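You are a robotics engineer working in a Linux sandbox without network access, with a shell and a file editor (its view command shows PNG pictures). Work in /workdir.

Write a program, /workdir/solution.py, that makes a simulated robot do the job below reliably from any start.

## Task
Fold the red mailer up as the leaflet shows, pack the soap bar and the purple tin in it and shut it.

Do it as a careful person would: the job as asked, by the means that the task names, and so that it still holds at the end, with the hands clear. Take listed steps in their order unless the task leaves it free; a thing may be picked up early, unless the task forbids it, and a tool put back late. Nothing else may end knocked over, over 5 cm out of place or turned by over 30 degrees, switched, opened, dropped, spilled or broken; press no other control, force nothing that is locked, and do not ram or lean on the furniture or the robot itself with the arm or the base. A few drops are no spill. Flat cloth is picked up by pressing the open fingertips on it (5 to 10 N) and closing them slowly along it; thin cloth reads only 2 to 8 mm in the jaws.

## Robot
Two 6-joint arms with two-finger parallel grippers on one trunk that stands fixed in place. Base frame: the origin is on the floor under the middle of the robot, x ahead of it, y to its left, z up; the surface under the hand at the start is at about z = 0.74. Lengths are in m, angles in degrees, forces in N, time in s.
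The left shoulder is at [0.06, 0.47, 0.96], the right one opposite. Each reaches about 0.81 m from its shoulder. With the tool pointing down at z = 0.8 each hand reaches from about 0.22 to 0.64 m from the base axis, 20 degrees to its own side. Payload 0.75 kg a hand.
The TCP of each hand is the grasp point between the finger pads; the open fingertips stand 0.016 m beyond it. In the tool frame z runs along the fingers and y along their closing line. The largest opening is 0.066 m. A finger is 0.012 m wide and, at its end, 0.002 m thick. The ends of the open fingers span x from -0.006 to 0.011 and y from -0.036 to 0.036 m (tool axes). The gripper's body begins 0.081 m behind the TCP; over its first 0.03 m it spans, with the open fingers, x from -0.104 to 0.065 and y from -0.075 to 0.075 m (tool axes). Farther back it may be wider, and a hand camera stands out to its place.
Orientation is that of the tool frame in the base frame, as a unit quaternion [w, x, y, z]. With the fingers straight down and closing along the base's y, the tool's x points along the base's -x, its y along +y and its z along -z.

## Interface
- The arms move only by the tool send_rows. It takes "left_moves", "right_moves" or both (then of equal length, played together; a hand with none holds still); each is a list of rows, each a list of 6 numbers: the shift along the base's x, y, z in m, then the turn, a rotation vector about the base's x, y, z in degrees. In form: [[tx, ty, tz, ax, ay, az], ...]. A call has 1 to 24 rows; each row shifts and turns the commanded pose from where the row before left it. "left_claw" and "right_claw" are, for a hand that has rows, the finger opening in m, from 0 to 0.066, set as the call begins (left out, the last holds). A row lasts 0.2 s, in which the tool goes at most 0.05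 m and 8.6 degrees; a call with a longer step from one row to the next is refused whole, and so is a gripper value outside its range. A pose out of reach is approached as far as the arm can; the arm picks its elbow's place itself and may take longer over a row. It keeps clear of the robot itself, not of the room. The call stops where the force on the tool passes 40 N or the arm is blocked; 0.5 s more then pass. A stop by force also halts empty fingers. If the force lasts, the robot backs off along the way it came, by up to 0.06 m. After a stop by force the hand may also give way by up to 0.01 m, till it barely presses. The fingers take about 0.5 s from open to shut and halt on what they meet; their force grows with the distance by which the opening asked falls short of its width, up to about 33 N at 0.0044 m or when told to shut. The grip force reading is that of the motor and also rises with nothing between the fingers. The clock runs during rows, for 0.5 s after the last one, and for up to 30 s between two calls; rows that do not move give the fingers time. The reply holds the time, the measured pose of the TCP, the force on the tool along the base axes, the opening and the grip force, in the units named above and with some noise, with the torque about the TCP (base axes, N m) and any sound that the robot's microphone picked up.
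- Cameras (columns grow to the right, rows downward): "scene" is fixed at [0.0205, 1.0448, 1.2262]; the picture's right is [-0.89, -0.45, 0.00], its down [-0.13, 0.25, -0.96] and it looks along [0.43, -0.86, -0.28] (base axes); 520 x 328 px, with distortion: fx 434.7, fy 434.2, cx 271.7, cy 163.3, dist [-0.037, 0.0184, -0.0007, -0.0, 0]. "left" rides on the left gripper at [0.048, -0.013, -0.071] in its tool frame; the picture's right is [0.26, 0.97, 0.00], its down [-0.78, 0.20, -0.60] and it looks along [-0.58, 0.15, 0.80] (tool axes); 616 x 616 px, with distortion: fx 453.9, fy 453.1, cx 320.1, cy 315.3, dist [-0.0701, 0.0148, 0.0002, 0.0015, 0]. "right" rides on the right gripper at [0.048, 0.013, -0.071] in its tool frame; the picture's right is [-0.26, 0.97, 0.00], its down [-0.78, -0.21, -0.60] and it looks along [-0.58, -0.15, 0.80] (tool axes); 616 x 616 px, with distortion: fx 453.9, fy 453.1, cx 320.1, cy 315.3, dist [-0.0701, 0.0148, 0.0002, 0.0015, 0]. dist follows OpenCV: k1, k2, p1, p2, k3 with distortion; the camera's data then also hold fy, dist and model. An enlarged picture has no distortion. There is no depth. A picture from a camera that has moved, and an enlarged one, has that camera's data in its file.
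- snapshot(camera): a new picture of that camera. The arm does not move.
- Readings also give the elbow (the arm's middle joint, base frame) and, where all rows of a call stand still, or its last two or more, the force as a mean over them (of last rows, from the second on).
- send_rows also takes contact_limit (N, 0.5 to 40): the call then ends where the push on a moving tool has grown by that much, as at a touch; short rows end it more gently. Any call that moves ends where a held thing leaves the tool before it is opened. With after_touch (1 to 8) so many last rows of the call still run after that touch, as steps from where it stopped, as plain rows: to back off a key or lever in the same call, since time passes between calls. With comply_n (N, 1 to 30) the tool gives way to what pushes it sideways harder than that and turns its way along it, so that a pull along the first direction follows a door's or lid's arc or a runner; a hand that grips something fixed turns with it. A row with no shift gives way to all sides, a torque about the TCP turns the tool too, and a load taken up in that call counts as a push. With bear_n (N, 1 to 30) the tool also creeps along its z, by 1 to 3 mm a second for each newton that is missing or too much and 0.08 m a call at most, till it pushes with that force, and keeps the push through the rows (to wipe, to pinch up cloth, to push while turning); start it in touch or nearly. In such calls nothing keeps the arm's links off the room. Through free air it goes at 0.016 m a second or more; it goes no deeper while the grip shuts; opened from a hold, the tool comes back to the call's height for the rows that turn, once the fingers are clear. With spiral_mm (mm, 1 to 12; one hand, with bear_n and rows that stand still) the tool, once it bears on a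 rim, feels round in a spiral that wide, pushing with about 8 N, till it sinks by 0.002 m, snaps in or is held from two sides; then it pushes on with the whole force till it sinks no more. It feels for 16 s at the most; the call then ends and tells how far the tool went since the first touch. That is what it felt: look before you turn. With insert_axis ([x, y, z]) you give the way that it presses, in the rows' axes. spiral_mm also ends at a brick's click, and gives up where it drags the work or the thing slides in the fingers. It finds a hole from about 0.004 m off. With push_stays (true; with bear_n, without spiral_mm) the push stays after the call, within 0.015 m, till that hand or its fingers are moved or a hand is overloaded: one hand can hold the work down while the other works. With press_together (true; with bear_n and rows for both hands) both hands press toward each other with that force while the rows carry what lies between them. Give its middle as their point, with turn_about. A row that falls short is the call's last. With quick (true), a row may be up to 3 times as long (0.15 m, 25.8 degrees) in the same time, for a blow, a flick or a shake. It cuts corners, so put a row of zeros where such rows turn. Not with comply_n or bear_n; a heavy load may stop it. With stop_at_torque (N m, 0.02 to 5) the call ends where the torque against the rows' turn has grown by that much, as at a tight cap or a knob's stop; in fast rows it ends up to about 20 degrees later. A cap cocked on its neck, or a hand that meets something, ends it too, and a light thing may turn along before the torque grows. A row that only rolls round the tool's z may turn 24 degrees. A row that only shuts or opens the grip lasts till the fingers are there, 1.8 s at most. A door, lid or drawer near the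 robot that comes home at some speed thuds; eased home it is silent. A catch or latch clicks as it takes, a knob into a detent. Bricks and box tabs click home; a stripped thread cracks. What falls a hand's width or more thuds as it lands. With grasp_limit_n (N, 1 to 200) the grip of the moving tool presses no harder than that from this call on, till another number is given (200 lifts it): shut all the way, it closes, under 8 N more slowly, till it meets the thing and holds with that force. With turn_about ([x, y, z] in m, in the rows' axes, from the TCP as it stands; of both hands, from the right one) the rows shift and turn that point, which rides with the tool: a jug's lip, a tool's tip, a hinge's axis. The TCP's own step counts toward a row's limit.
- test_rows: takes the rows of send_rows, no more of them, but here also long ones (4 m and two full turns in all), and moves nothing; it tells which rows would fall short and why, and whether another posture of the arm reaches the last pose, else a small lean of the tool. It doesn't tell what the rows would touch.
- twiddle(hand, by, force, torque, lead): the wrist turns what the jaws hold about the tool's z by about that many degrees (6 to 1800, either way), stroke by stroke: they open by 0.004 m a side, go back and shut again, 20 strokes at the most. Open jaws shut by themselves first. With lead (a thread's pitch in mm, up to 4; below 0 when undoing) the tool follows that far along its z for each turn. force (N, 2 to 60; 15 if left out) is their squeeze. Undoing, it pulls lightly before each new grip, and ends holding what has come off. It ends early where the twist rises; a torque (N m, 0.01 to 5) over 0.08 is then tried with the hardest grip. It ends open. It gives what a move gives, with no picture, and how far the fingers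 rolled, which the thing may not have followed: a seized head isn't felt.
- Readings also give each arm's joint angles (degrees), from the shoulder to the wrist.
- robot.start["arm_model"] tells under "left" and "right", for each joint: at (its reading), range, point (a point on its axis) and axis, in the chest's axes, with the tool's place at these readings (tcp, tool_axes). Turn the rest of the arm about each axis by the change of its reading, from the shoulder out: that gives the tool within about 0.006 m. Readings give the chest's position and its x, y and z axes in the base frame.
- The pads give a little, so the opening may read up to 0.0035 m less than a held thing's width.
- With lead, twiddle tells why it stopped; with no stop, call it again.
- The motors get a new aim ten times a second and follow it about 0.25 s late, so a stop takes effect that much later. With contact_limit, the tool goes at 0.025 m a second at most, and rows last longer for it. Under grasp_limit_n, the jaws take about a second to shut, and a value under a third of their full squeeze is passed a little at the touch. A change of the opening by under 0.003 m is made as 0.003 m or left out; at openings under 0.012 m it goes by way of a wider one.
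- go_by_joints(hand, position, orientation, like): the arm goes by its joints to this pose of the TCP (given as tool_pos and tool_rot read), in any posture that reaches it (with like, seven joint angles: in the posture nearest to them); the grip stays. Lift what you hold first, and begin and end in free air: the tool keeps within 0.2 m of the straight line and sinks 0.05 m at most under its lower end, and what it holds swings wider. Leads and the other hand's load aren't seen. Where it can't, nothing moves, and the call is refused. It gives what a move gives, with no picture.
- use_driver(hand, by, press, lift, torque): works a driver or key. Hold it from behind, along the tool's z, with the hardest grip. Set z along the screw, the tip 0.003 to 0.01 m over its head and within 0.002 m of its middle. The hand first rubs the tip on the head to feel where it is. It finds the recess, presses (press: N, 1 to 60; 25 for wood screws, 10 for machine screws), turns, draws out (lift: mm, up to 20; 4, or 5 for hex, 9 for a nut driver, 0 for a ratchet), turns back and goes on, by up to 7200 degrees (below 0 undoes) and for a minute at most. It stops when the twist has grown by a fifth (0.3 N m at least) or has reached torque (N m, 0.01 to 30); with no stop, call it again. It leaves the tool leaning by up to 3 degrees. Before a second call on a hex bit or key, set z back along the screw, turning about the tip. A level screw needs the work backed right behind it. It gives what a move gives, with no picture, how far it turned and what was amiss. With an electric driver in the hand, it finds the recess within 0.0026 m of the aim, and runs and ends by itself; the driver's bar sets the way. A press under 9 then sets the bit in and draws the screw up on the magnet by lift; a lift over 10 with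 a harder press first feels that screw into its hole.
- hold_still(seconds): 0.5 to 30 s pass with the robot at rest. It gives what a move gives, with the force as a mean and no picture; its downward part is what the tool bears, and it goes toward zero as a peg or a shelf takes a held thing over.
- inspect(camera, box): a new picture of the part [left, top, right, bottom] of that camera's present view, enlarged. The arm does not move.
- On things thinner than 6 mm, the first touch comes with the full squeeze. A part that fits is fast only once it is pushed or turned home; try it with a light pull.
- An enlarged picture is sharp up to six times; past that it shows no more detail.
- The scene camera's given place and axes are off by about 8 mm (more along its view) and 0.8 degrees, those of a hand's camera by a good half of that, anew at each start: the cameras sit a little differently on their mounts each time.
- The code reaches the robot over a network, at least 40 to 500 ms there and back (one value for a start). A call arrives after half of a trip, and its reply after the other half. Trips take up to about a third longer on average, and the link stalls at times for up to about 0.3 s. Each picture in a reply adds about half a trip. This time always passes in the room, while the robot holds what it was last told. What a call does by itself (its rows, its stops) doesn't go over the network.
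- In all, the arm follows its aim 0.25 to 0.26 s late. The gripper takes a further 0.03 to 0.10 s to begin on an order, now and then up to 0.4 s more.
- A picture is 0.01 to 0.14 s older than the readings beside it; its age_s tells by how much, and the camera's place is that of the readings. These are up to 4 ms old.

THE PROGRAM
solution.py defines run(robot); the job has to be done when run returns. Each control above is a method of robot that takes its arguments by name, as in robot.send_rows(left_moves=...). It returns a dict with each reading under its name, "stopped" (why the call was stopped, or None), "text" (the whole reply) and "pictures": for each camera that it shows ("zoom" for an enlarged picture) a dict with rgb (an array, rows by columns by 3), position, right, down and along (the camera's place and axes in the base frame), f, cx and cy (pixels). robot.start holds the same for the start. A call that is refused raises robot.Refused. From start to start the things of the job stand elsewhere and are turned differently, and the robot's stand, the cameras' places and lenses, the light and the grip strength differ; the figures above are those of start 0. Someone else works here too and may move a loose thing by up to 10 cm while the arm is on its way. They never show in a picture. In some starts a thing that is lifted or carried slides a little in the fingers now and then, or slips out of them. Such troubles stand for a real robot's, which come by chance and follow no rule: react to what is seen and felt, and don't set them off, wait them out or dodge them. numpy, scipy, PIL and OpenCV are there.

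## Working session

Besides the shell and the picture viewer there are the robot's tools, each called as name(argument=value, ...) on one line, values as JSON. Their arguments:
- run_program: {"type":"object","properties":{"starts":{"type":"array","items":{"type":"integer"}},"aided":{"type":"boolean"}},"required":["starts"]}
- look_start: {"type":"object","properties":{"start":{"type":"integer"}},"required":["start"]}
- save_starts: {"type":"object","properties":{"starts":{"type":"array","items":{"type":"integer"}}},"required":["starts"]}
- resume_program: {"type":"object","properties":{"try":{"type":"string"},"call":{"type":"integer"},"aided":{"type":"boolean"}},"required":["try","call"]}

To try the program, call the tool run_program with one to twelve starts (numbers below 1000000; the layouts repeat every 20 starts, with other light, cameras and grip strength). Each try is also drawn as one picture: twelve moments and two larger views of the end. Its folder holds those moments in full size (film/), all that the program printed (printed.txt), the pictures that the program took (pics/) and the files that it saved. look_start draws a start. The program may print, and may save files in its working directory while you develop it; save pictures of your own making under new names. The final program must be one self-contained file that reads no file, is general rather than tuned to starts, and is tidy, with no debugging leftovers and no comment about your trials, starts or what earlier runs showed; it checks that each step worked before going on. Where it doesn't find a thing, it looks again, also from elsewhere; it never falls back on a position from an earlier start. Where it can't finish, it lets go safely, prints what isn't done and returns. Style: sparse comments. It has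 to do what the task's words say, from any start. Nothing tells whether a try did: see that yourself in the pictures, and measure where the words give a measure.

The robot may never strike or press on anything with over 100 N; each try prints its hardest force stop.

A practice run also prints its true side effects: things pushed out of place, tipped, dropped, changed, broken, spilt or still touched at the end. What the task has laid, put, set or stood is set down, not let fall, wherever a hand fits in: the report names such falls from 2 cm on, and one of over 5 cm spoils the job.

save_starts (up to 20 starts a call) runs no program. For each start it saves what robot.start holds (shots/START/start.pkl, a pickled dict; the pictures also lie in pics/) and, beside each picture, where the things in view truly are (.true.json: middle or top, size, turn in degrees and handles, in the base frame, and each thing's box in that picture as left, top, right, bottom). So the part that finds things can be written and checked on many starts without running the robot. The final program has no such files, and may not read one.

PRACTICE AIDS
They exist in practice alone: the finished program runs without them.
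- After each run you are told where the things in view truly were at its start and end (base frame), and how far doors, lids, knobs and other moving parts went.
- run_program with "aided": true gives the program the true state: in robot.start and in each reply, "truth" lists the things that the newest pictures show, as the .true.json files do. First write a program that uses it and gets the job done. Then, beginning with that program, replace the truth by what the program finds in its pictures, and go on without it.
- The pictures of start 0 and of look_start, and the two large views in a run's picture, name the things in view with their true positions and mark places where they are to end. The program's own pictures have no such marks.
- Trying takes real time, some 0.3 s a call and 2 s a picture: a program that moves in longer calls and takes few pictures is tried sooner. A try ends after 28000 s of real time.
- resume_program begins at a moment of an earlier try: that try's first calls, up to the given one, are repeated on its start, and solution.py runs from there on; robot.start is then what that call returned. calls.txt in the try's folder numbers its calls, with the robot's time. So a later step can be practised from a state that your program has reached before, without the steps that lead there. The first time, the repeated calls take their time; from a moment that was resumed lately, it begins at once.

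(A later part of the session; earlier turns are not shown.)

View /workdir/pics/all_scene.png

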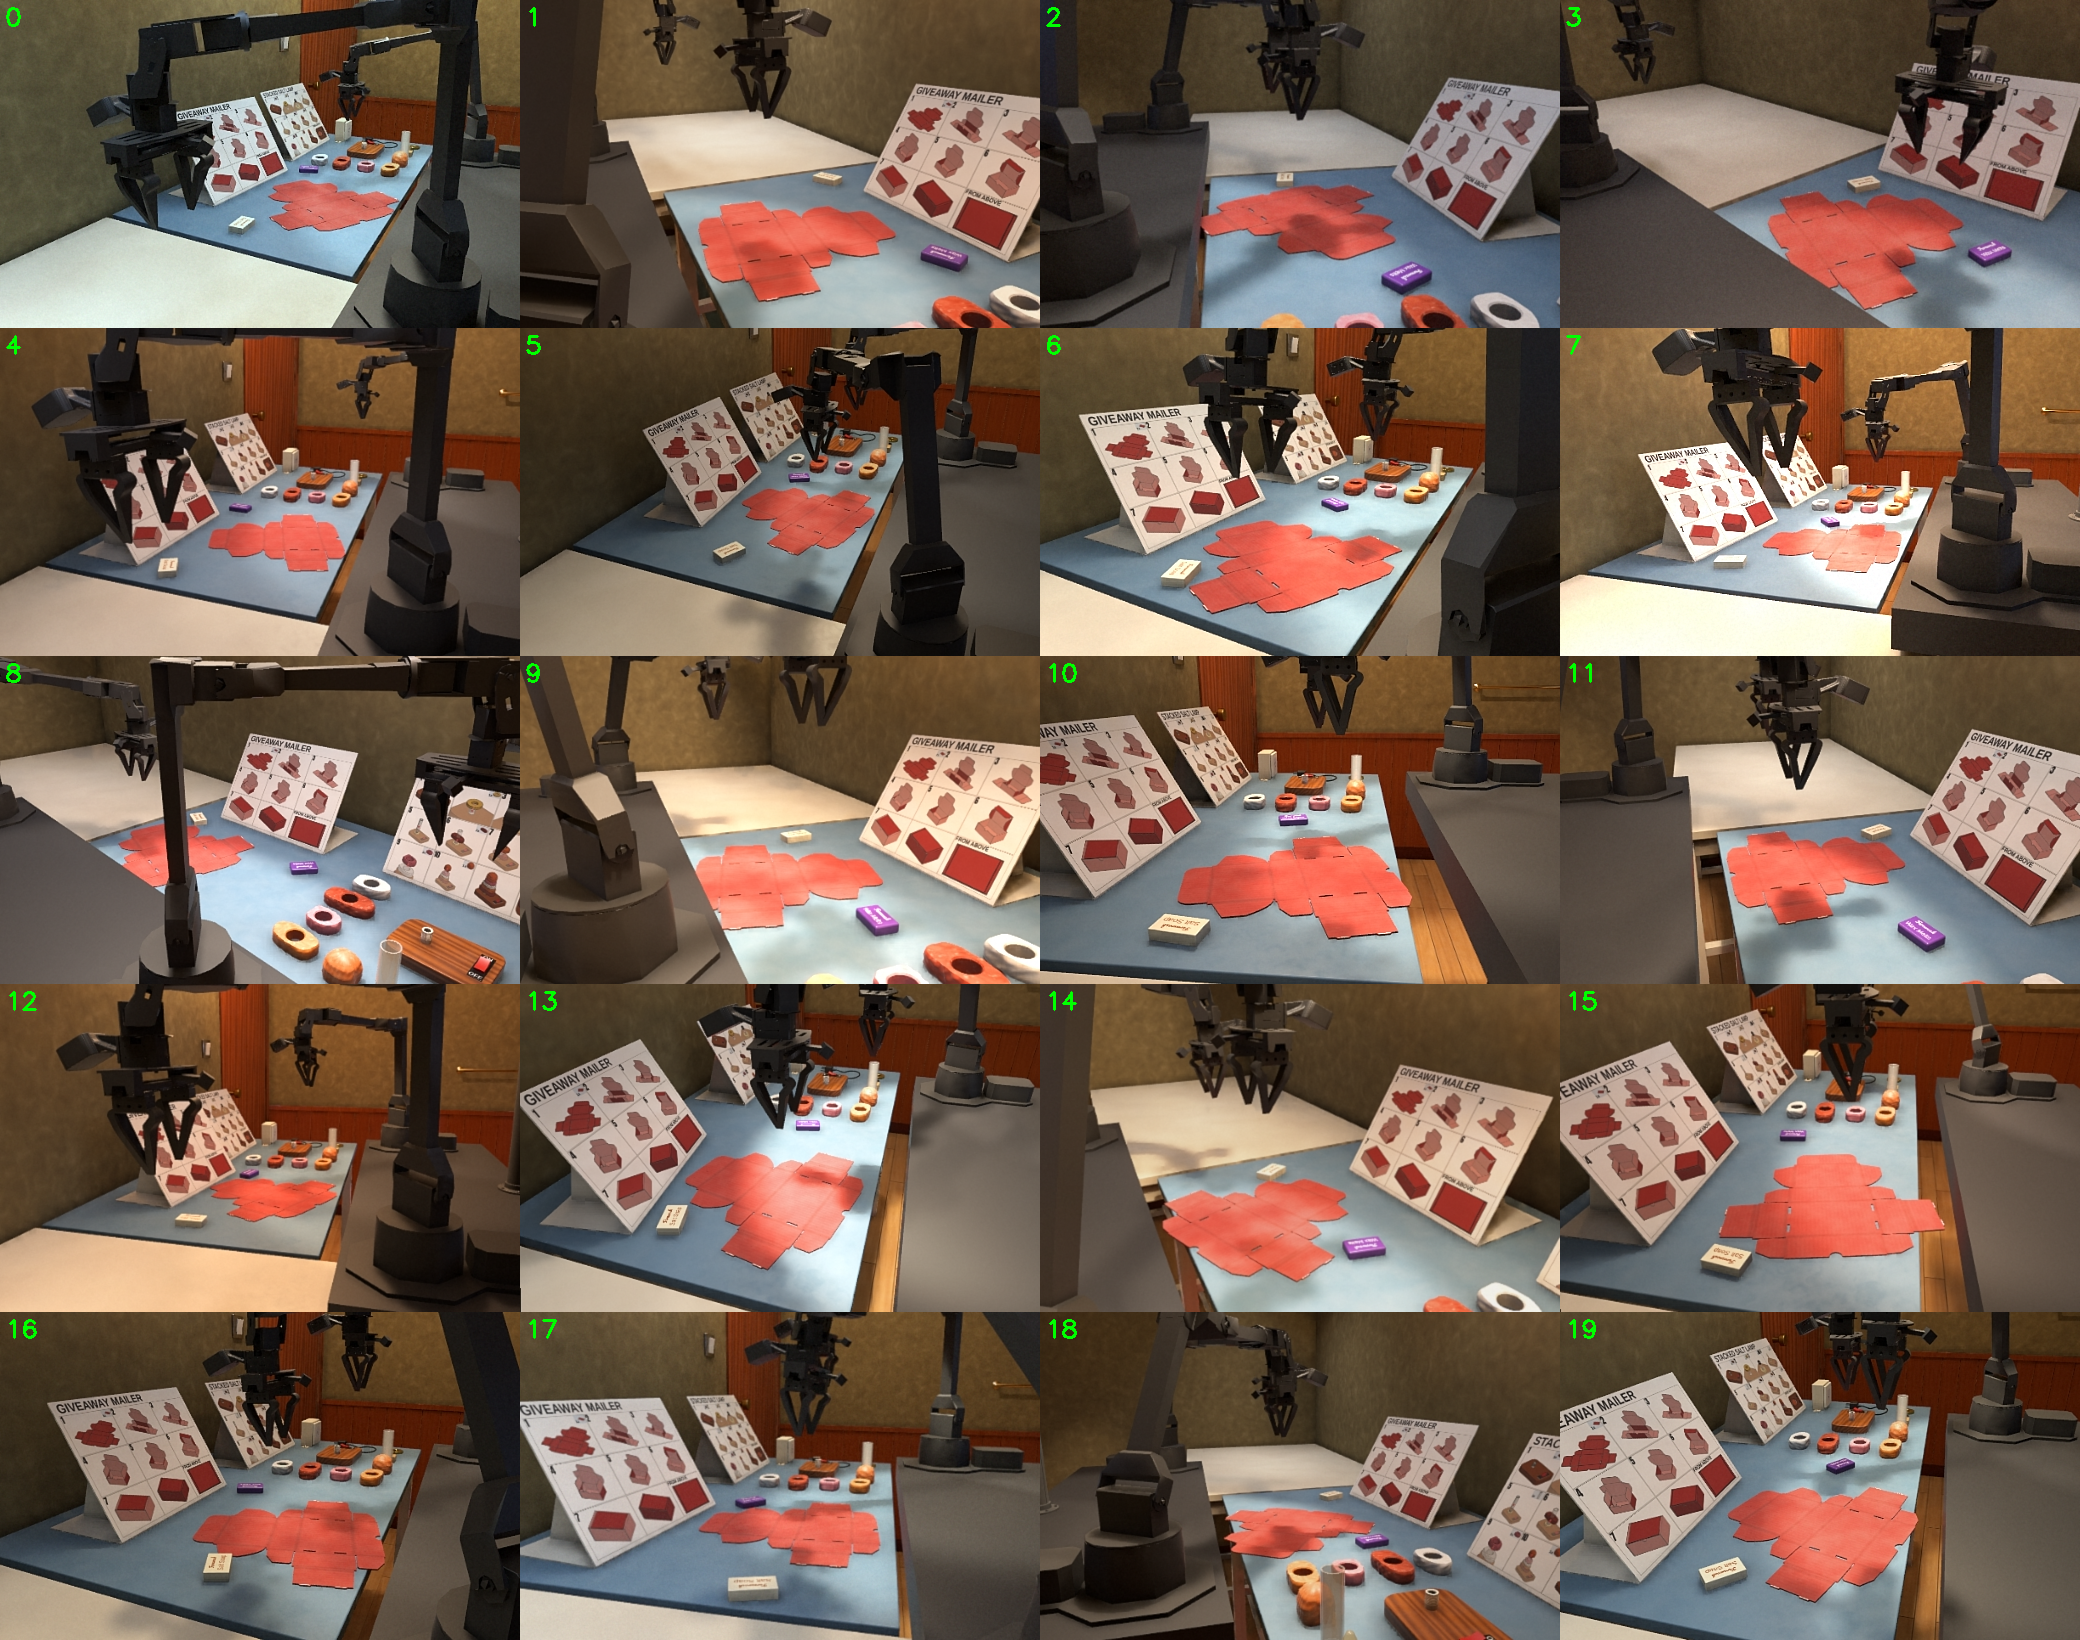

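View /workdir/pics/all_right.png

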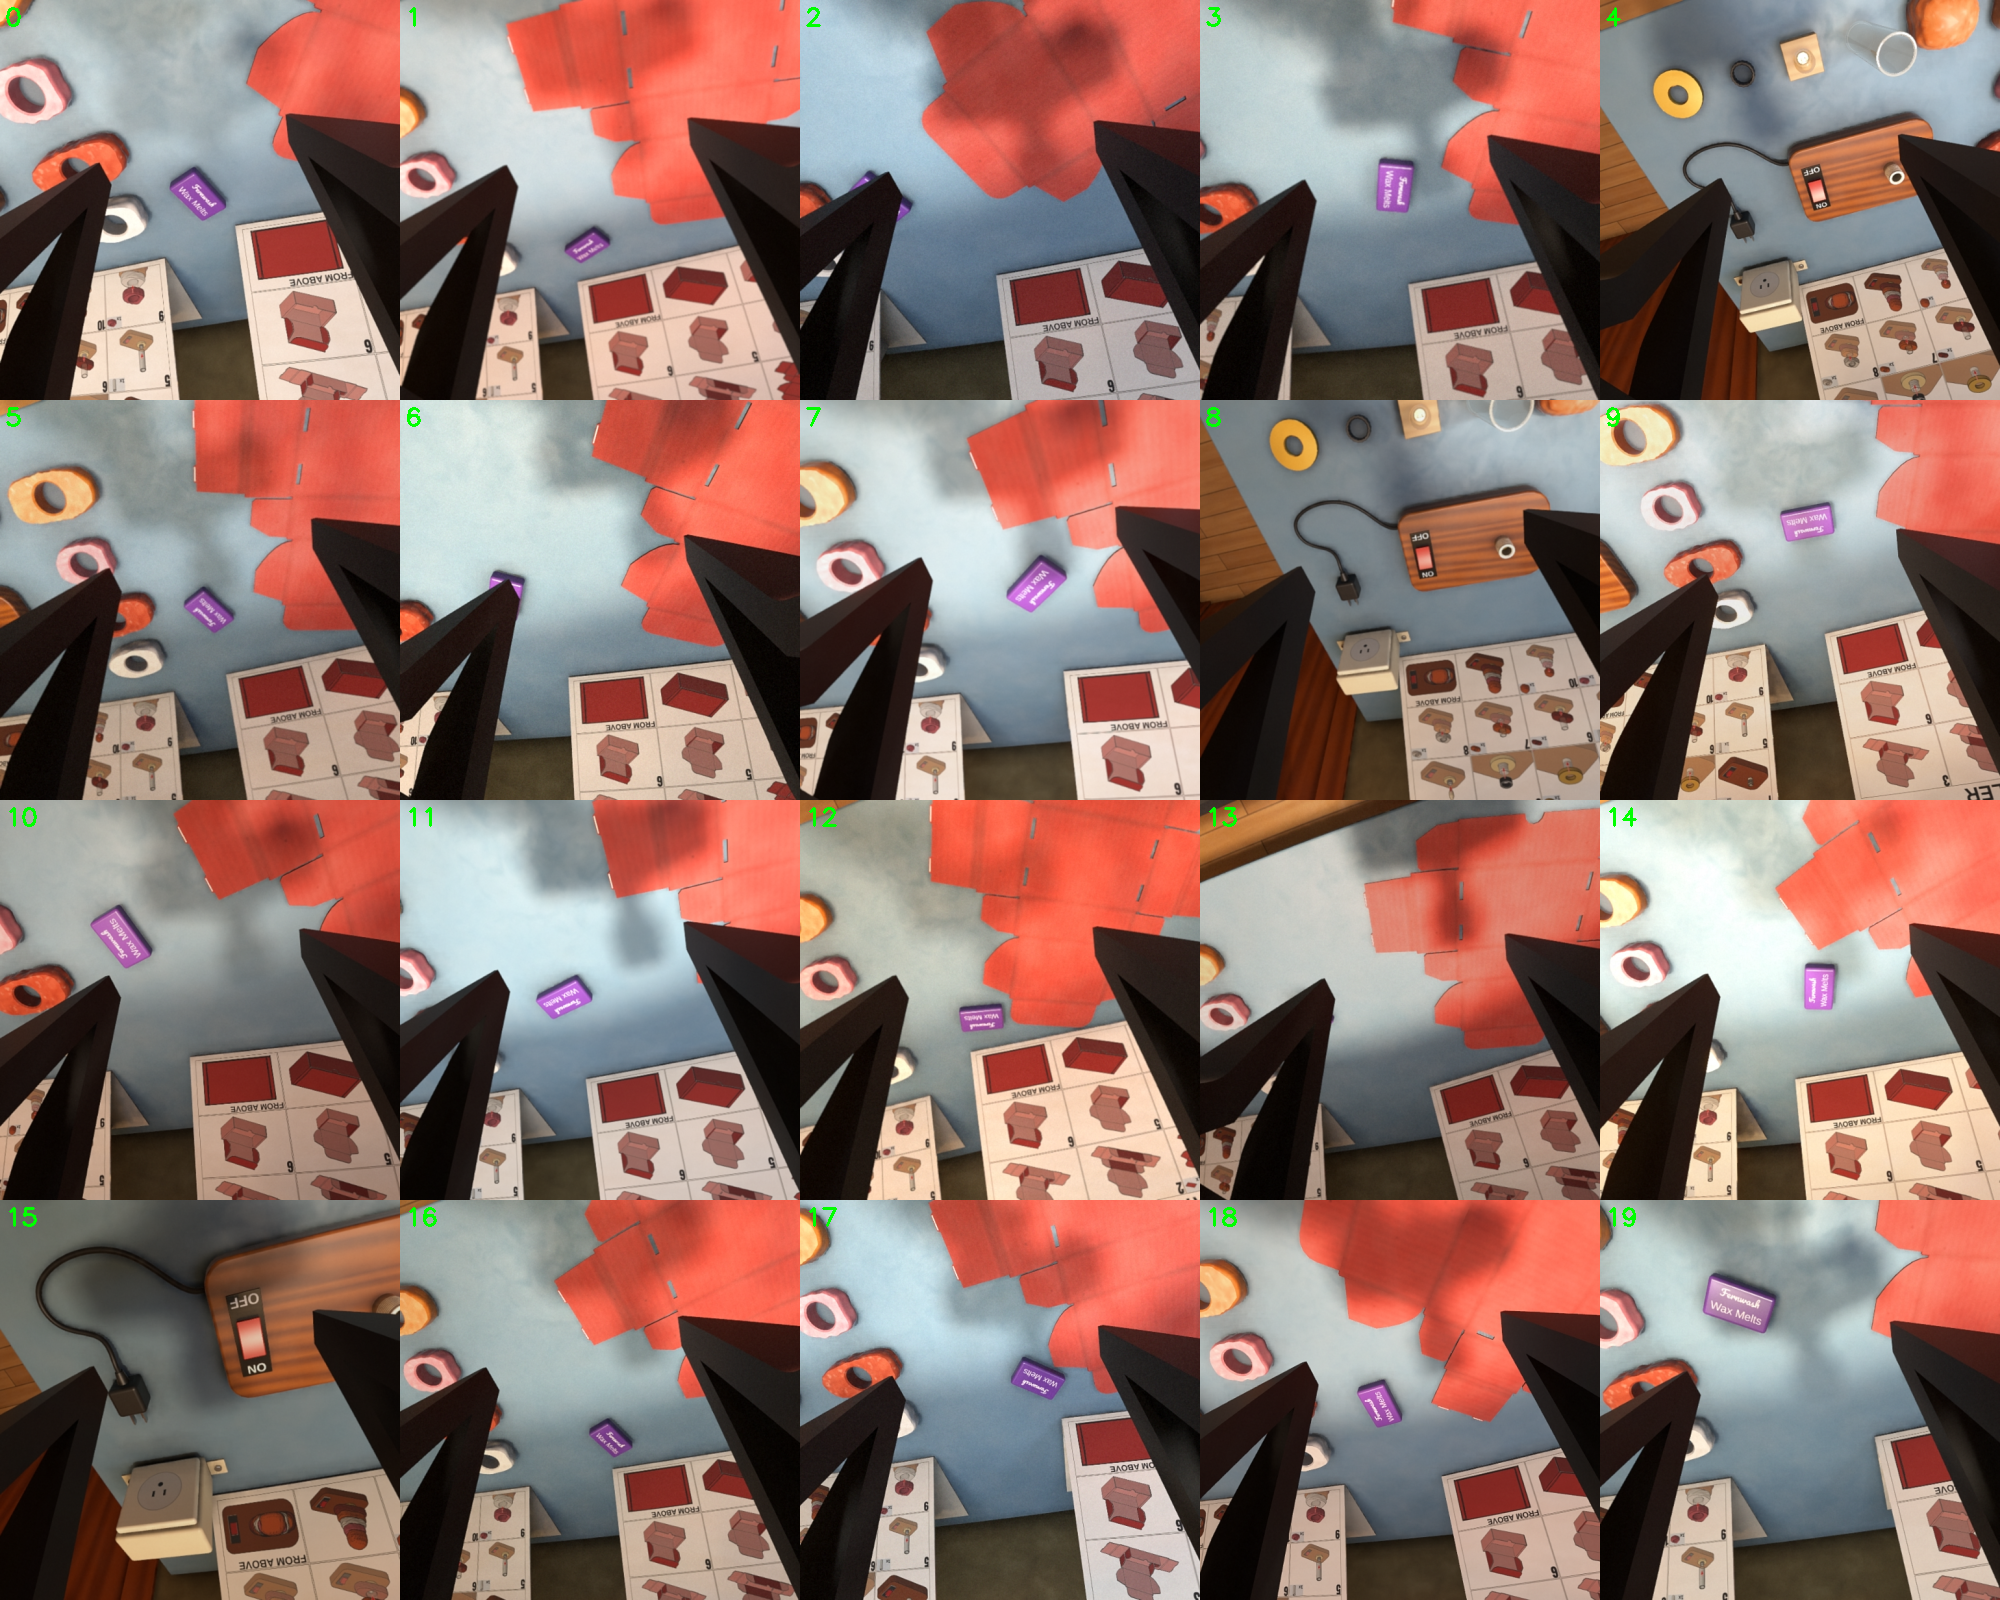

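```bash
mkdir -p /workdir/dev; cd /workdir; cat > solution.py <<'E'
import numpy as np, cv2, pickle, json
from scipy.spatial.transform import Rotation as Rot

def q2R(q): return Rot.from_quat([q[1],q[2],q[3],q[0]]).as_matrix()
DOWN=np.diag([-1.,1,-1])
def Rz(a): return Rot.from_euler('z',a,degrees=True).as_matrix()
def Ry(a): return Rot.from_euler('y',a,degrees=True).as_matrix()
def run(robot):
    last=robot.start
    print(last.keys())
    print(json.dumps(last.get('truth')))
    cmd={h:(np.array(last[h+'_tool_pos']),q2R(last[h+'_tool_rot'])) for h in ('left','right')}
    def go(h,p,R,**k):
        p0,R0=cmd[h]; p=np.array(p,float)
        rv=Rot.from_matrix(R@R0.T).as_rotvec(degrees=True)
        n=int(max(1,np.ceil(np.linalg.norm(p-p0)/0.04),np.ceil(np.linalg.norm(rv)/8)))
        r=robot.send_rows(**{h+'_moves':[list((p-p0)/n)+list(rv/n)]*n},**k)
        cmd[h]=(p,R)
        print(r['text']); print(r.keys(), list(r['pictures']))
        print('err',np.array(r[h+'_tool_pos'])-p, Rot.from_matrix(q2R(r[h+'_tool_rot'])@R.T).as_rotvec(degrees=True))
        return r
    go('right',[0.5,-0.03,0.98],Ry(-35)@DOWN)
    r=robot.snapshot(camera='right'); print(r['text'])
    for b in ([100,100,500,500],[150,200,350,400],[300,200,500,400],[150,50,350,250],[300,50,500,250]):
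        r=robot.inspect(camera='right',box=b); print(r['text'], r['pictures']['zoom']['rgb'].shape)
    go('right',[0.36,-0.03,1.10],Ry(15)@DOWN)
    r=robot.snapshot(camera='right')
    print(json.dumps(r.get('truth')))
    go('right',[0.36,-0.03,1.10],Ry(15)@DOWN)
    go('right',[0.46,-0.03,1.10],Ry(15)@DOWN)
    r=robot.snapshot(camera='right')
    print(json.dumps(r.get('truth')))
    r=robot.inspect(camera='scene',box=[350,70,520,240])
E
```

```text
(no output)
```

run_program(starts=[1], aided=true)

```text
start 1: the program ran to its end; ended at 6 s after 13 calls; force stops 0; side effects: none; picture: runs/003_start1/film.png
truly, at the start (base frame, m): red mailer middle [0.363, 0.002, 0.741], turned -97.0 degrees; soap bar middle [0.655, 0.265, 0.749], turned -63.0 degrees; red mailer inside top [0.367, 0.001, 0.743], turned -97.0 degrees; purple tin middle [0.62, -0.215, 0.749], turned 115.0 degrees; red mailer right outer wall middle [0.348, -0.113, 0.741], turned to -0.0 degrees (shut 90.0, open 0.0); red mailer right wall top middle [0.345, -0.144, 0.741], turned to 0.0 degrees (shut 90.0, open 0.0); red mailer right front ear middle [0.27, -0.096, 0.741], turned to -0.0 degrees (shut 90.0, open 0.0); red mailer right inner wall middle [0.341, -0.174, 0.741], turned to 0.0 degrees (shut 90.0, open 0.0); red mailer right back ear middle [0.429, -0.116, 0.741], turned to 0.0 degrees (shut 90.0, open 0.0); red mailer front wall middle [0.282, 0.012, 0.741], turned to 0.0 degrees (shut 90.0, open 0.0); red mailer back wall middle [0.444, -0.008, 0.741], turned to -0.0 degrees (shut 90.0, open 0.0); red mailer right lid wing middle [0.512, -0.115, 0.741], turned to 0.0 degrees (shut 90.0, open 0.0); red mailer lid middle [0.523, -0.018, 0.741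], turned to -0.0 degrees (shut 90.0, open 0.0); red mailer left outer wall middle [0.378, 0.117, 0.741], turned to -0.0 degrees (shut 90.0, open 0.0); red mailer left front ear middle [0.297, 0.12, 0.741], turned to -0.0 degrees (shut 90.0, open 0.0); red mailer left back ear middle [0.456, 0.1, 0.741], turned to 0.0 degrees (shut 90.0, open 0.0)
truly, at the end (base frame, m): red mailer middle [0.363, 0.002, 0.741], turned -97.0 degrees; soap bar middle [0.655, 0.265, 0.749], turned -63.0 degrees; red mailer inside top [0.367, 0.001, 0.743], turned -97.0 degrees; purple tin middle [0.62, -0.215, 0.749], turned 115.0 degrees; red mailer back wall middle [0.444, -0.008, 0.741], turned to -0.0 degrees (shut 90.0, open 0.0); red mailer lid middle [0.523, -0.018, 0.741], turned to -0.0 degrees (shut 90.0, open 0.0); red mailer right back ear middle [0.429, -0.116, 0.741], turned to 0.0 degrees (shut 90.0, open 0.0); red mailer right lid wing middle [0.512, -0.115, 0.741], turned to 0.0 degrees (shut 90.0, open 0.0); red mailer left back ear middle [0.456, 0.1, 0.741], turned to 0.0 degrees (shut 90.0, open 0.0); red mailer right outer wall middle [0.348, -0.113, 0.741], turned to -0.0 degrees (shut 90.0, open 0.0); red mailer left lid wing middle [0.536, 0.078, 0.741], turned to 0.0 degrees (shut 90.0, open 0.0); red mailer left outer wall middle [0.378, 0.117, 0.741], turned to -0.0 degrees (shut 90.0, open 0.0); red mailer tuck flap middle [0.599, -0.028, 0.741], turned to -0.0 degrees (shut 90.0, open 0.0); red mailer right wall top middle [0.345, -0.144, 0.741], turned to 0.0 degrees (shut 90.0, open 0.0); red mailer front wall middle [0.282, 0.012, 0.741], turned to 0.0 degrees (shut 90.0, open 0.0); red mailer left wall top middle [0.382, 0.148, 0.741], turned to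 0.0 degrees (shut 90.0, open 0.0)
truly, parts that move: red mailer right outer wall turns from 90 (shut) to 0 (open) degrees: -0 at the start, -0 to -0 on the way, -0 at the end; red mailer right wall top turns from 90 (shut) to 0 (open) degrees: 0 at the start, 0 to 0 on the way, 0 at the end; red mailer right front ear turns from 90 (shut) to 0 (open) degrees: -0 at the start, -0 to -0 on the way, -0 at the end; red mailer right inner wall turns from 90 (shut) to 0 (open) degrees: 0 at the start, 0 to 0 on the way, 0 at the end; red mailer right back ear turns from 90 (shut) to 0 (open) degrees: 0 at the start, 0 to 0 on the way, 0 at the end; red mailer front wall turns from 90 (shut) to 0 (open) degrees: 0 at the start, 0 to 0 on the way, 0 at the end; red mailer back wall turns from 90 (shut) to 0 (open) degrees: -0 at the start, -0 to -0 on the way, -0 at the end; red mailer right lid wing turns from 90 (shut) to 0 (open) degrees: 0 at the start, 0 to 0 on the way, 0 at the end
 0.042, 0.018], "yaw": 115.0, "tilt": 0, "foot_top_z": [0.74, 0.758]}, {"name": "red mailer back wall", "centre": [0.444, -0.008, 0.741], "moves": "turns", "axis": [-0.13, -0.99, 0.0], "pivot": [0.417, -0.005, 0.741], "now": -0.0, "shut_open": [90.0, 0.0]}, {"name": "red mailer lid", "centre": [0.523, -0.018, 0.741], "moves": "turns", "axis": [-0.13, -0.99, 0.0], "pivot": [0.471, -0.012, 0.741], "now": -0.0, "shut_open": [90.0, 0.0]}, {"name": "red mailer right back ear", "centre": [0.429, -0.116, 0.741], "handles": [[0.423, -0.134, 0.741]], "moves": "turns", "axis": [-0.99, 0.13, 0.0], "pivot": [0.434, -0.093, 0.741], "now": 0.0, "shut_open": [90.0, 0.0]}, {"name": "red mailer right lid wing", "centre": [0.512, -0.115, 0.741], "handles": [[0.521, -0.134, 0.741]], "moves": "turns", "axis":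 [-0.99, 0.13, 0.0], "pivot": [0.512, -0.095, 0.741], "now": 0.0, "shut_open": [90.0, 0.0]}, {"name": "red mailer left back ear", "centre": [0.456, 0.1, 0.741], "handles": [[0.455, 0.118, 0.741]], "moves": "turns", "axis": [0.99, -0.13, 0.0], "pivot": [0.455, 0.076, 0.741], "now": 0.0, "shut_open": [90.0, 0.0]}, {"name": "red mailer right outer wall", "centre": [0.348, -0.113, 0.741], "moves": "turns", "axis": [-0.99, 0.13, 0.0], "pivot": [0.352, -0.086, 0.741], "now": -0.0, "shut_open": [90.0, 0.0]}, {"name": "red mailer left lid wing", "centre": [0.536, 0.078, 0.741], "handles": [[0.55, 0.094, 0.741]], "moves": "turns", "axis": [0.99, -0.13, 0.0], "pivot": [0.531, 0.058, 0.741], "now": 0.0, "shut_open": [90.0, 0.0]}, {"name": "red mailer left outer wall", "centre": [0.378, 0.117, 0.741], "moves": "turns", "axis": [0.99, -0.13, 0.0], "pivot": [0.374, 0.09, 0.741], "now": -0.0, "shut_open": [90.0, 0.0]}, {"name": "red mailer tuck flap", "centre": [0.599, -0.028, 0.741], "handles": [[0.615, -0.03, 0.741]], "moves": "turns", "axis": [-0.13, -0.99, 0.0], "pivot": [0.575, -0.025, 0.741], "now": -0.0, "shut_open": [90.0, 0.0]}, {"name": "red mailer right wall top", "centre": [0.345, -0.144, 0.741], "moves": "turns", "axis": [-0.99, 0.13, 0.0], "pivot": [0.345, -0.14, 0.741], "now": 0.0, "shut_open": [90.0, 0.0]}, {"name": "red mailer front wall", "centre": [0.282, 0.012, 0.741], "moves": "turns", "axis": [0.13, 0.99, 0.0], "pivot": [0.309, 0.009, 0.741], "now": 0.0, "shut_open": [90.0, 0.0]}, {"name": "red mailer left wall top", "centre": [0.382, 0.148, 0.741], "moves": "turns", "axis": [0.99, -0.13, 0.0], "pivot": [0.381, 0.144, 0.741], "now": 0.0, "shut_open": [90.0, 0.0]}]
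```

```bash
cd /workdir; ls -R runs/003_start1; cat runs/003_start1/calls.txt; grep -v '^\[{' runs/003_start1/printed.txt | cut -c1-400 | head -90
```

```text
runs/003_start1:
calls.txt
film
film.png
pics
printed.txt
solution.py

runs/003_start1/film:
00_0s.png
01_0s.png
02_0s.png
03_6s.png
04_6s.png
05_6s.png
06_6s.png
07_6s.png
08_6s.png
09_6s.png
10_6s.png
11_6s.png

runs/003_start1/pics:
000_left.json
000_left.png
000_right.json
000_right.png
000_scene.json
000_scene.png
002_right.json
002_right.png
003_zoom.json
003_zoom.png
004_zoom.json
004_zoom.png
005_zoom.json
005_zoom.png
006_zoom.json
006_zoom.png
007_zoom.json
007_zoom.png
009_right.json
009_right.png
013_right.json
013_right.png
014_zoom.json
014_zoom.png
1 1.6 s send_rows
2 1.7 s snapshot
3 1.9 s inspect
4 2.0 s inspect
5 2.2 s inspect
6 2.4 s inspect
7 2.5 s inspect
8 3.8 s send_rows
9 3.9 s snapshot
10 4.7 s send_rows
11 5.7 s send_rows
12 5.8 s snapshot
13 6.0 s inspect
dict_keys(['stopped', 'text', 'time', 'left_tool_pos', 'left_tool_rot', 'left_contact_force', 'left_wrist_torque', 'left_width', 'left_finger_force', 'left_joint angles', 'left_elbow', 'right_tool_pos', 'right_tool_rot', 'right_contact_force', 'right_wrist_torque', 'right_width', 'right_finger_force', 'right_joint angles', 'right_elbow', 'chest position', 'chest axes', 'truth', 'pictures', 'arm_mo
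time: 1.6
left_tool_pos: [0.3213, 0.7242, 1.0604]
left_tool_rot: [-0.014, 0.0, 1.0, -0.012]
left_contact_force: [-0.2, 0.4, 0.7]
left_wrist_torque: [-0.03, 0.06, -0.01]
left_width: 0.0661
left_finger_force: 0.1
left_joint angles: [-44.2, 2.4, 0.0, 87.0, -0.1, 92.8, -44.2]
left_elbow: [0.112, 0.5202, 1.2571]
right_tool_pos: [0.4965, -0.0332, 0.9793]
right_tool_rot: [0.294, -0.006, 0.956, -0.001]
right_contact_force: [-4.0, -5.1, -0.9]
right_wrist_torque: [-0.04, 0.09, -0.05]
right_width: 0.0661
right_finger_force: 0.1
right_joint angles: [53.4, 41.6, 0.0, 48.5, -28.6, 70.3, 57.7]
right_elbow: [0.2049, -0.274, 1.1451]
right joints allow a turn about the tool's z of: [110.0, -230.0]
chest position: [0.0, -0.0003, 0.9601]
chest axes: [[1.0, 0.0, 0.0], [0.0, 1.0, 0.0], [0.0, 0.0, 1.0]]
dict_keys(['stopped', 'text', 'time', 'left_tool_pos', 'left_tool_rot', 'left_contact_force', 'left_wrist_torque', 'left_width', 'left_finger_force', 'left_joint angles', 'left_elbow', 'right_tool_pos', 'right_tool_rot', 'right_contact_force', 'right_wrist_torque', 'right_width', 'right_finger_force', 'right_joint angles', 'right_elbow', "right joints allow a turn about the tool's z of", 'chest po
err [-0.0035 -0.0032 -0.0007] [-0.31597797  0.8113788   0.62115114]
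taken
1.49 times; it has an f, cx and cy of its own (616, 616, 3)
3.03 times; it has an f, cx and cy of its own (616, 616, 3)
3.03 times; it has an f, cx and cy of its own (616, 616, 3)
2.94 times; it has an f, cx and cy of its own (616, 616, 3)
2.95 times; it has an f, cx and cy of its own (616, 616, 3)
time: 3.8
left_tool_pos: [0.3213, 0.7242, 1.0603]
left_tool_rot: [-0.014, 0.0, 1.0, -0.012]
left_contact_force: [0.5, 0.7, 0.0]
left_wrist_torque: [0.02, 0.04, 0.01]
left_width: 0.0661
left_finger_force: 0.0
left_joint angles: [-44.2, 2.4, 0.0, 87.1, -0.1, 92.7, -44.2]
left_elbow: [0.112, 0.5202, 1.2571]
right_tool_pos: [0.4451, -0.0298, 1.0288]
right_tool_rot: [0.145, -0.003, 0.989, 0.006]
right_contact_force: [-1.6, -3.8, -0.4]
right_wrist_torque: [0.05, -0.09, -0.06]
right_width: 0.0661
right_finger_force: 0.0
right_joint angles: [53.2, 50.7, 0.0, 16.4, -13.1, 101.7, 48.9]
right_elbow: [0.222, -0.2539, 1.1041]
right hand out of reach, approached as far as the arm can: row 3 (row 3: the arm is stretched; short by 0.009 m and 2.0 degrees)
right joints allow a turn about the tool's z of: [120.0, -220.0]
chest position: [0.0, -0.0003, 0.9601]
chest axes: [[1.0, 0.0, 0.0], [0.0, 1.0, 0.0], [0.0, 0.0, 1.0]]
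dict_keys(['stopped', 'text', 'time', 'left_tool_pos', 'left_tool_rot', 'left_contact_force', 'left_wrist_torque', 'left_width', 'left_finger_force', 'left_joint angles', 'left_elbow', 'right_tool_pos', 'right_tool_rot', 'right_contact_force', 'right_wrist_torque', 'right_width', 'right_finger_force', 'right_joint angles', 'right_elbow', 'right hand out of reach, approached as far as the arm can',
err [ 0.0851  0.0002 -0.0712] [  0.73618128 -31.68125321   0.25442283]
time: 4.7
left_tool_pos: [0.3212, 0.7242, 1.0603]
left_tool_rot: [-0.014, 0.0, 1.0, -0.013]
left_contact_force: [0.1, 0.3, 0.1]
left_mean force: [0.84, 0.15, 0.65]
left_wrist_torque: [-0.02, 0.05, -0.03]
left_width: 0.0661
left_finger_force: 0.1
left_joint angles: [-44.2, 2.4, 0.0, 87.1, -0.1, 92.7, -44.2]
left_elbow: [0.112, 0.5202, 1.2571]
right_tool_pos: [0.4441, -0.0303, 1.0262]
right_tool_rot: [0.141, -0.004, 0.99, 0.003]
right_contact_force: [-1.7, -1.7, -0.9]
right_mean force: [-1.57, -2.27, -0.57]
right_wrist_torque: [0.08, -0.1, -0.04]
right_width: 0.0661
right_finger_force: 0.1
right_joint angles: [53.2, 51.6, 0.0, 15.2, -13.0, 102.7, 48.7]
right_elbow: [0.2232, -0.252, 1.1]
right joints allow a turn about the tool's z of: [120.0, -220.0]
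chest position: [0.0, -0.0003, 0.9601]
chest axes: [[1.0, 0.0, 0.0], [0.0, 1.0, 0.0], [0.0, 0.0, 1.0]]
dict_keys(['stopped', 'text', 'time', 'left_tool_pos', 'left_tool_rot', 'left_contact_force', 'left_mean force', 'left_wrist_torque', 'left_width', 'left_finger_force', 'left_joint angles', 'left_elbow', 'right_tool_pos', 'right_tool_rot', 'right_contact_force', 'right_mean force', 'right_wrist_torque', 'right_width', 'right_finger_force', 'right_joint angles', 'right_elbow', "right joints allow a
err [ 0.0841 -0.0003 -0.0738] [  0.40566007 -31.21132447   0.41468203]
time: 5.7
left_tool_pos: [0.3212, 0.7242, 1.0603]
left_tool_rot: [-0.014, 0.0, 1.0, -0.013]
left_contact_force: [1.3, 0.1, 0.2]
left_wrist_torque: [0.01, 0.04, -0.01]
left_width: 0.0661
left_finger_force: 0.1
left_joint angles: [-44.2, 2.4, 0.0, 87.1, -0.1, 92.7, -44.2]
left_elbow: [0.112, 0.5202, 1.2571]
right_tool_pos: [0.4446, -0.0302, 1.0256]
right_tool_rot: [0.14, -0.004, 0.99, 0.002]
right_contact_force: [-0.1, -0.9, 0.7]
right_wrist_torque: [0.0, -0.04, -0.02]
right_width: 0.0661
```

```bash
cd /workdir; python3 - <<'E'
import cv2,numpy as np
p='runs/003_start1/pics/'
ims=[cv2.imread(p+n+'.png') for n in ['002_right','003_zoom','004_zoom','005_zoom','006_zoom','007_zoom']]
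ims=[cv2.resize(i,(616,616))[::-1,::-1] for i in ims]
cv2.imwrite('pics/a.png',np.vstack([np.hstack(ims[:3]),np.hstack(ims[3:])]))
E
```

```text
(no output)
```

View /workdir/pics/a.png

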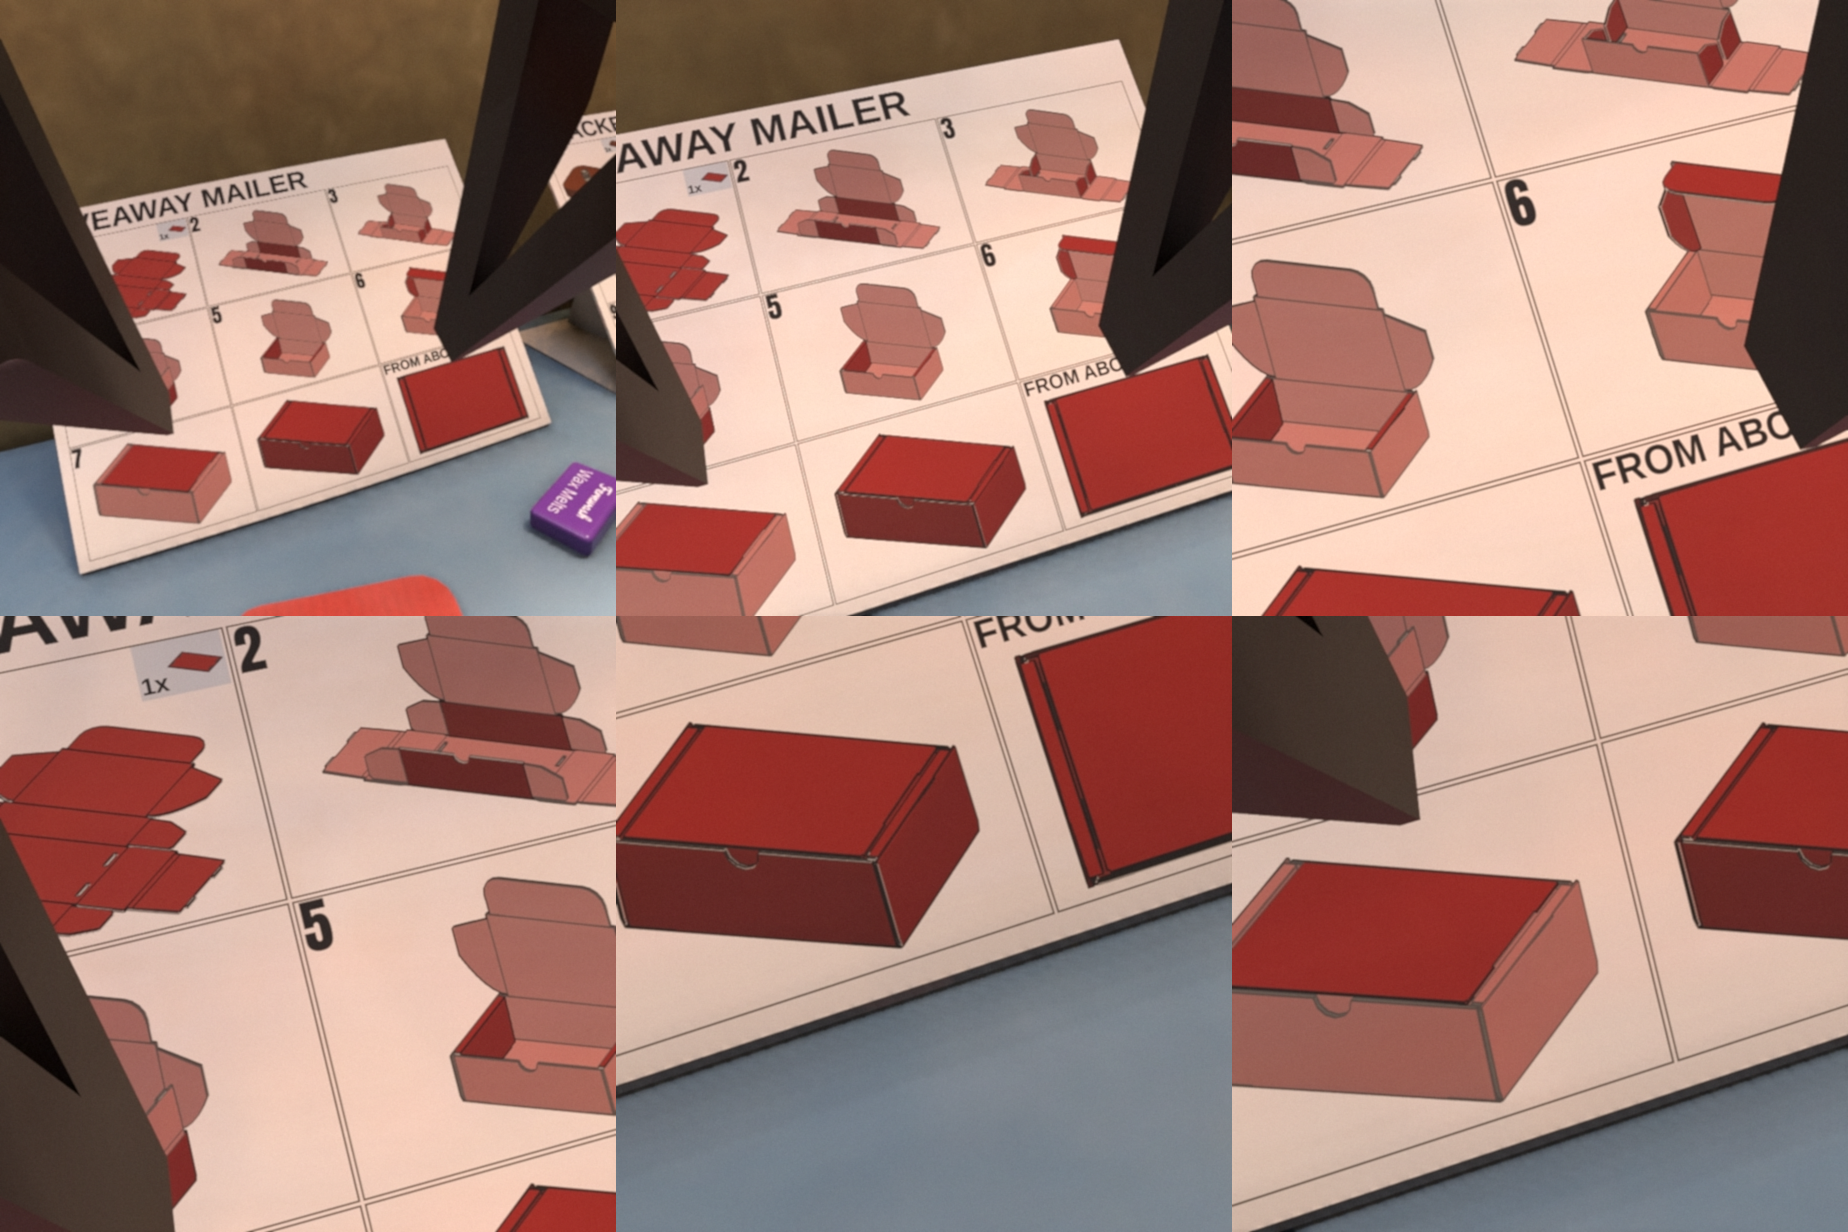

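```bash
cd /workdir
cat > dev/base.py <<'E'
import numpy as np
import cv2
from scipy.spatial.transform import Rotation as Rot

SIDES = ('left', 'right')


def unit(v):
    v = np.asarray(v, float)
    return v / np.linalg.norm(v)


def rot(axis, deg):
    return Rot.from_rotvec(unit(axis) * np.radians(deg)).as_matrix()


def rotvec(R):
    return Rot.from_matrix(R).as_rotvec()


def from_rotvec(v):
    return Rot.from_rotvec(v).as_matrix()


def pose(R=None, p=(0, 0, 0)):
    T = np.eye(4)
    if R is not None:
        T[:3, :3] = R
    T[:3, 3] = p
    return T


def inv(T):
    return pose(T[:3, :3].T, -T[:3, :3].T @ T[:3, 3])


def apply(T, pts):
    return np.asarray(pts, float) @ T[:3, :3].T + T[:3, 3]


def about(point, axis, deg):
    R = rot(axis, deg)
    return pose(R, np.asarray(point, float) - R @ np.asarray(point, float))


def flat_pose(x, y, yaw, z=0.0):
    return pose(rot((0, 0, 1), yaw), (x, y, z))


def yaw_of(T):
    return np.degrees(np.arctan2(T[1, 0], T[0, 0]))


def wrap(deg):
    return (deg + 180.0) % 360.0 - 180.0


def aim(along, look):
    """Tool axes with z along `along` and the camera looking toward `look`."""
    z = unit(along)
    x = -np.asarray(look, float)
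    x = unit(x - z * (x @ z))
    return np.column_stack([x, np.cross(z, x), z])


def heading(deg):
    return np.array([np.cos(np.radians(deg)), np.sin(np.radians(deg)), 0.0])


def leaning(toward, tilt):
    return heading(toward) * np.sin(np.radians(tilt)) - np.array([0, 0, np.cos(np.radians(tilt))])


def read_pose(reply, side):
    w, x, y, z = reply[side + '_tool_rot']
    return pose(Rot.from_quat([x, y, z, w]).as_matrix(), reply[side + '_tool_pos'])


class Chain:
    def __init__(self, start, side):
        m = start['arm_model'][side]
        keep = [i for i, a in enumerate(m['axis']) if np.linalg.norm(a) > 0.5]
        self.keep = keep
        chest = pose(np.array(start['chest axes']).T, start['chest position'])
        self.at = np.array(m['at'])[keep]
        self.range = np.array(m['range'])[keep]
        self.point = apply(chest, np.array(m['point'])[keep])
        self.axis = np.array([unit(chest[:3, :3] @ m['axis'][i]) for i in keep])
        self.home = chest @ pose(Rot.from_matrix(np.array(m['tool_axes']).T).as_matrix(), m['tcp'])

    def frames(self, q):
        T = np.eye(4)
        pts, axes = [], []
        for p, a, d in zip(self.point, self.axis, np.asarray(q) - self.at):
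            pts.append(apply(T, p))
            axes.append(T[:3, :3] @ a)
            T = T @ about(p, a, d)
        return T @ self.home, np.array(pts), np.array(axes)

    def jacobian(self, q):
        T, pts, axes = self.frames(q)
        return T, np.vstack([np.cross(axes, T[:3, 3] - pts).T, axes.T])

    def solve(self, goal, q):
        q = np.array(q, float)
        for _ in range(60):
            T, J = self.jacobian(q)
            e = np.r_[goal[:3, 3] - T[:3, 3], rotvec(goal[:3, :3] @ T[:3, :3].T)]
            if np.abs(e).max() < 1e-4:
                break
            d = J.T @ np.linalg.solve(J @ J.T + 1e-5 * np.eye(6), e)
            q = np.clip(q + np.degrees(d) * min(1, 0.3 / np.abs(d).max()), *self.range.T)
        return q, np.abs(e).max()
E
cat > dev/exp1.py <<'E'
import pickle, time
LOG=[]
def run(robot):
    cmd={h:read_pose(robot.start,h) for h in SIDES}
    def go(h,T,**k):
        p0,R0=cmd[h][:3,3],cmd[h][:3,:3]; p=T[:3,3]
        rv=np.degrees(rotvec(T[:3,:3]@R0.T))
        n=int(max(1,np.ceil(np.linalg.norm(p-p0)/0.04),np.ceil(np.linalg.norm(rv)/8)))
        r=robot.send_rows(**{h+'_moves':[list((p-p0)/n)+list(rv/n)]*n+[[0]*6]*2},**k)
        cmd[h]=T
        M=read_pose(r,h)
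        print(h,r['time'],'err',np.round((M[:3,3]-p)*1000,1),np.round(np.degrees(rotvec(M[:3,:3]@T[:3,:3].T)),1),r[h+'_contact_force'],r[h+'_joint angles'],r['stopped'],[k for k in r if 'reach' in k])
        return r
    LOG.append(robot.start)
    def snap(h):
        r=robot.snapshot(camera=h); LOG.append(r)
    for h,s in (('left',1),('right',-1)):
        go(h,pose(aim((0,0,-1),heading(-s*45)),(0.28,s*0.33,1.0)))
    for h,s in (('left',1),('right',-1)):
        for (x,y,z,look,to,tilt) in [(0.28,0.25,1.0,55,0,0),(0.25,0.12,0.98,30,0,0),(0.3,0.05,0.92,0,60,10),(0.42,0.2,0.92,90,60,5),(0.38,0.08,0.85,90,60,10),
              (0.36,0.15,0.80,90,90,20),(0.42,0.05,0.9,130,60,30),(0.42,0.0,0.95,160,60,35),(0.42,0.0,0.83,170,60,35),(0.42,0.1,0.95,130,60,30),(0.3,0.1,0.82,0,90,20),(0.25,0.0,0.82,0,0,20),(0.28,0.33,1.0,45,0,0)]:
            T=pose(aim(leaning(-s*to,tilt),heading(-s*look)),(x,s*y,z))
            go(h,T); snap(h)
    T=cmd['right'].copy()
    for i in range(4): go('right',T)
    for i in range(12):
        T=T.copy(); T[2,3]-=0.001; go('right',T)
    for i in range(12):
        T=T.copy(); T[0,3]+=0.001; go('right',T)
    go('right',T,right_claw=0.0); snap('right')
    go('right',T,right_claw=0.03); snap('right')
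    pickle.dump(LOG,open('log.pkl','wb'))
E
cat dev/base.py dev/exp1.py > solution.py
```

```text
(no output)
```

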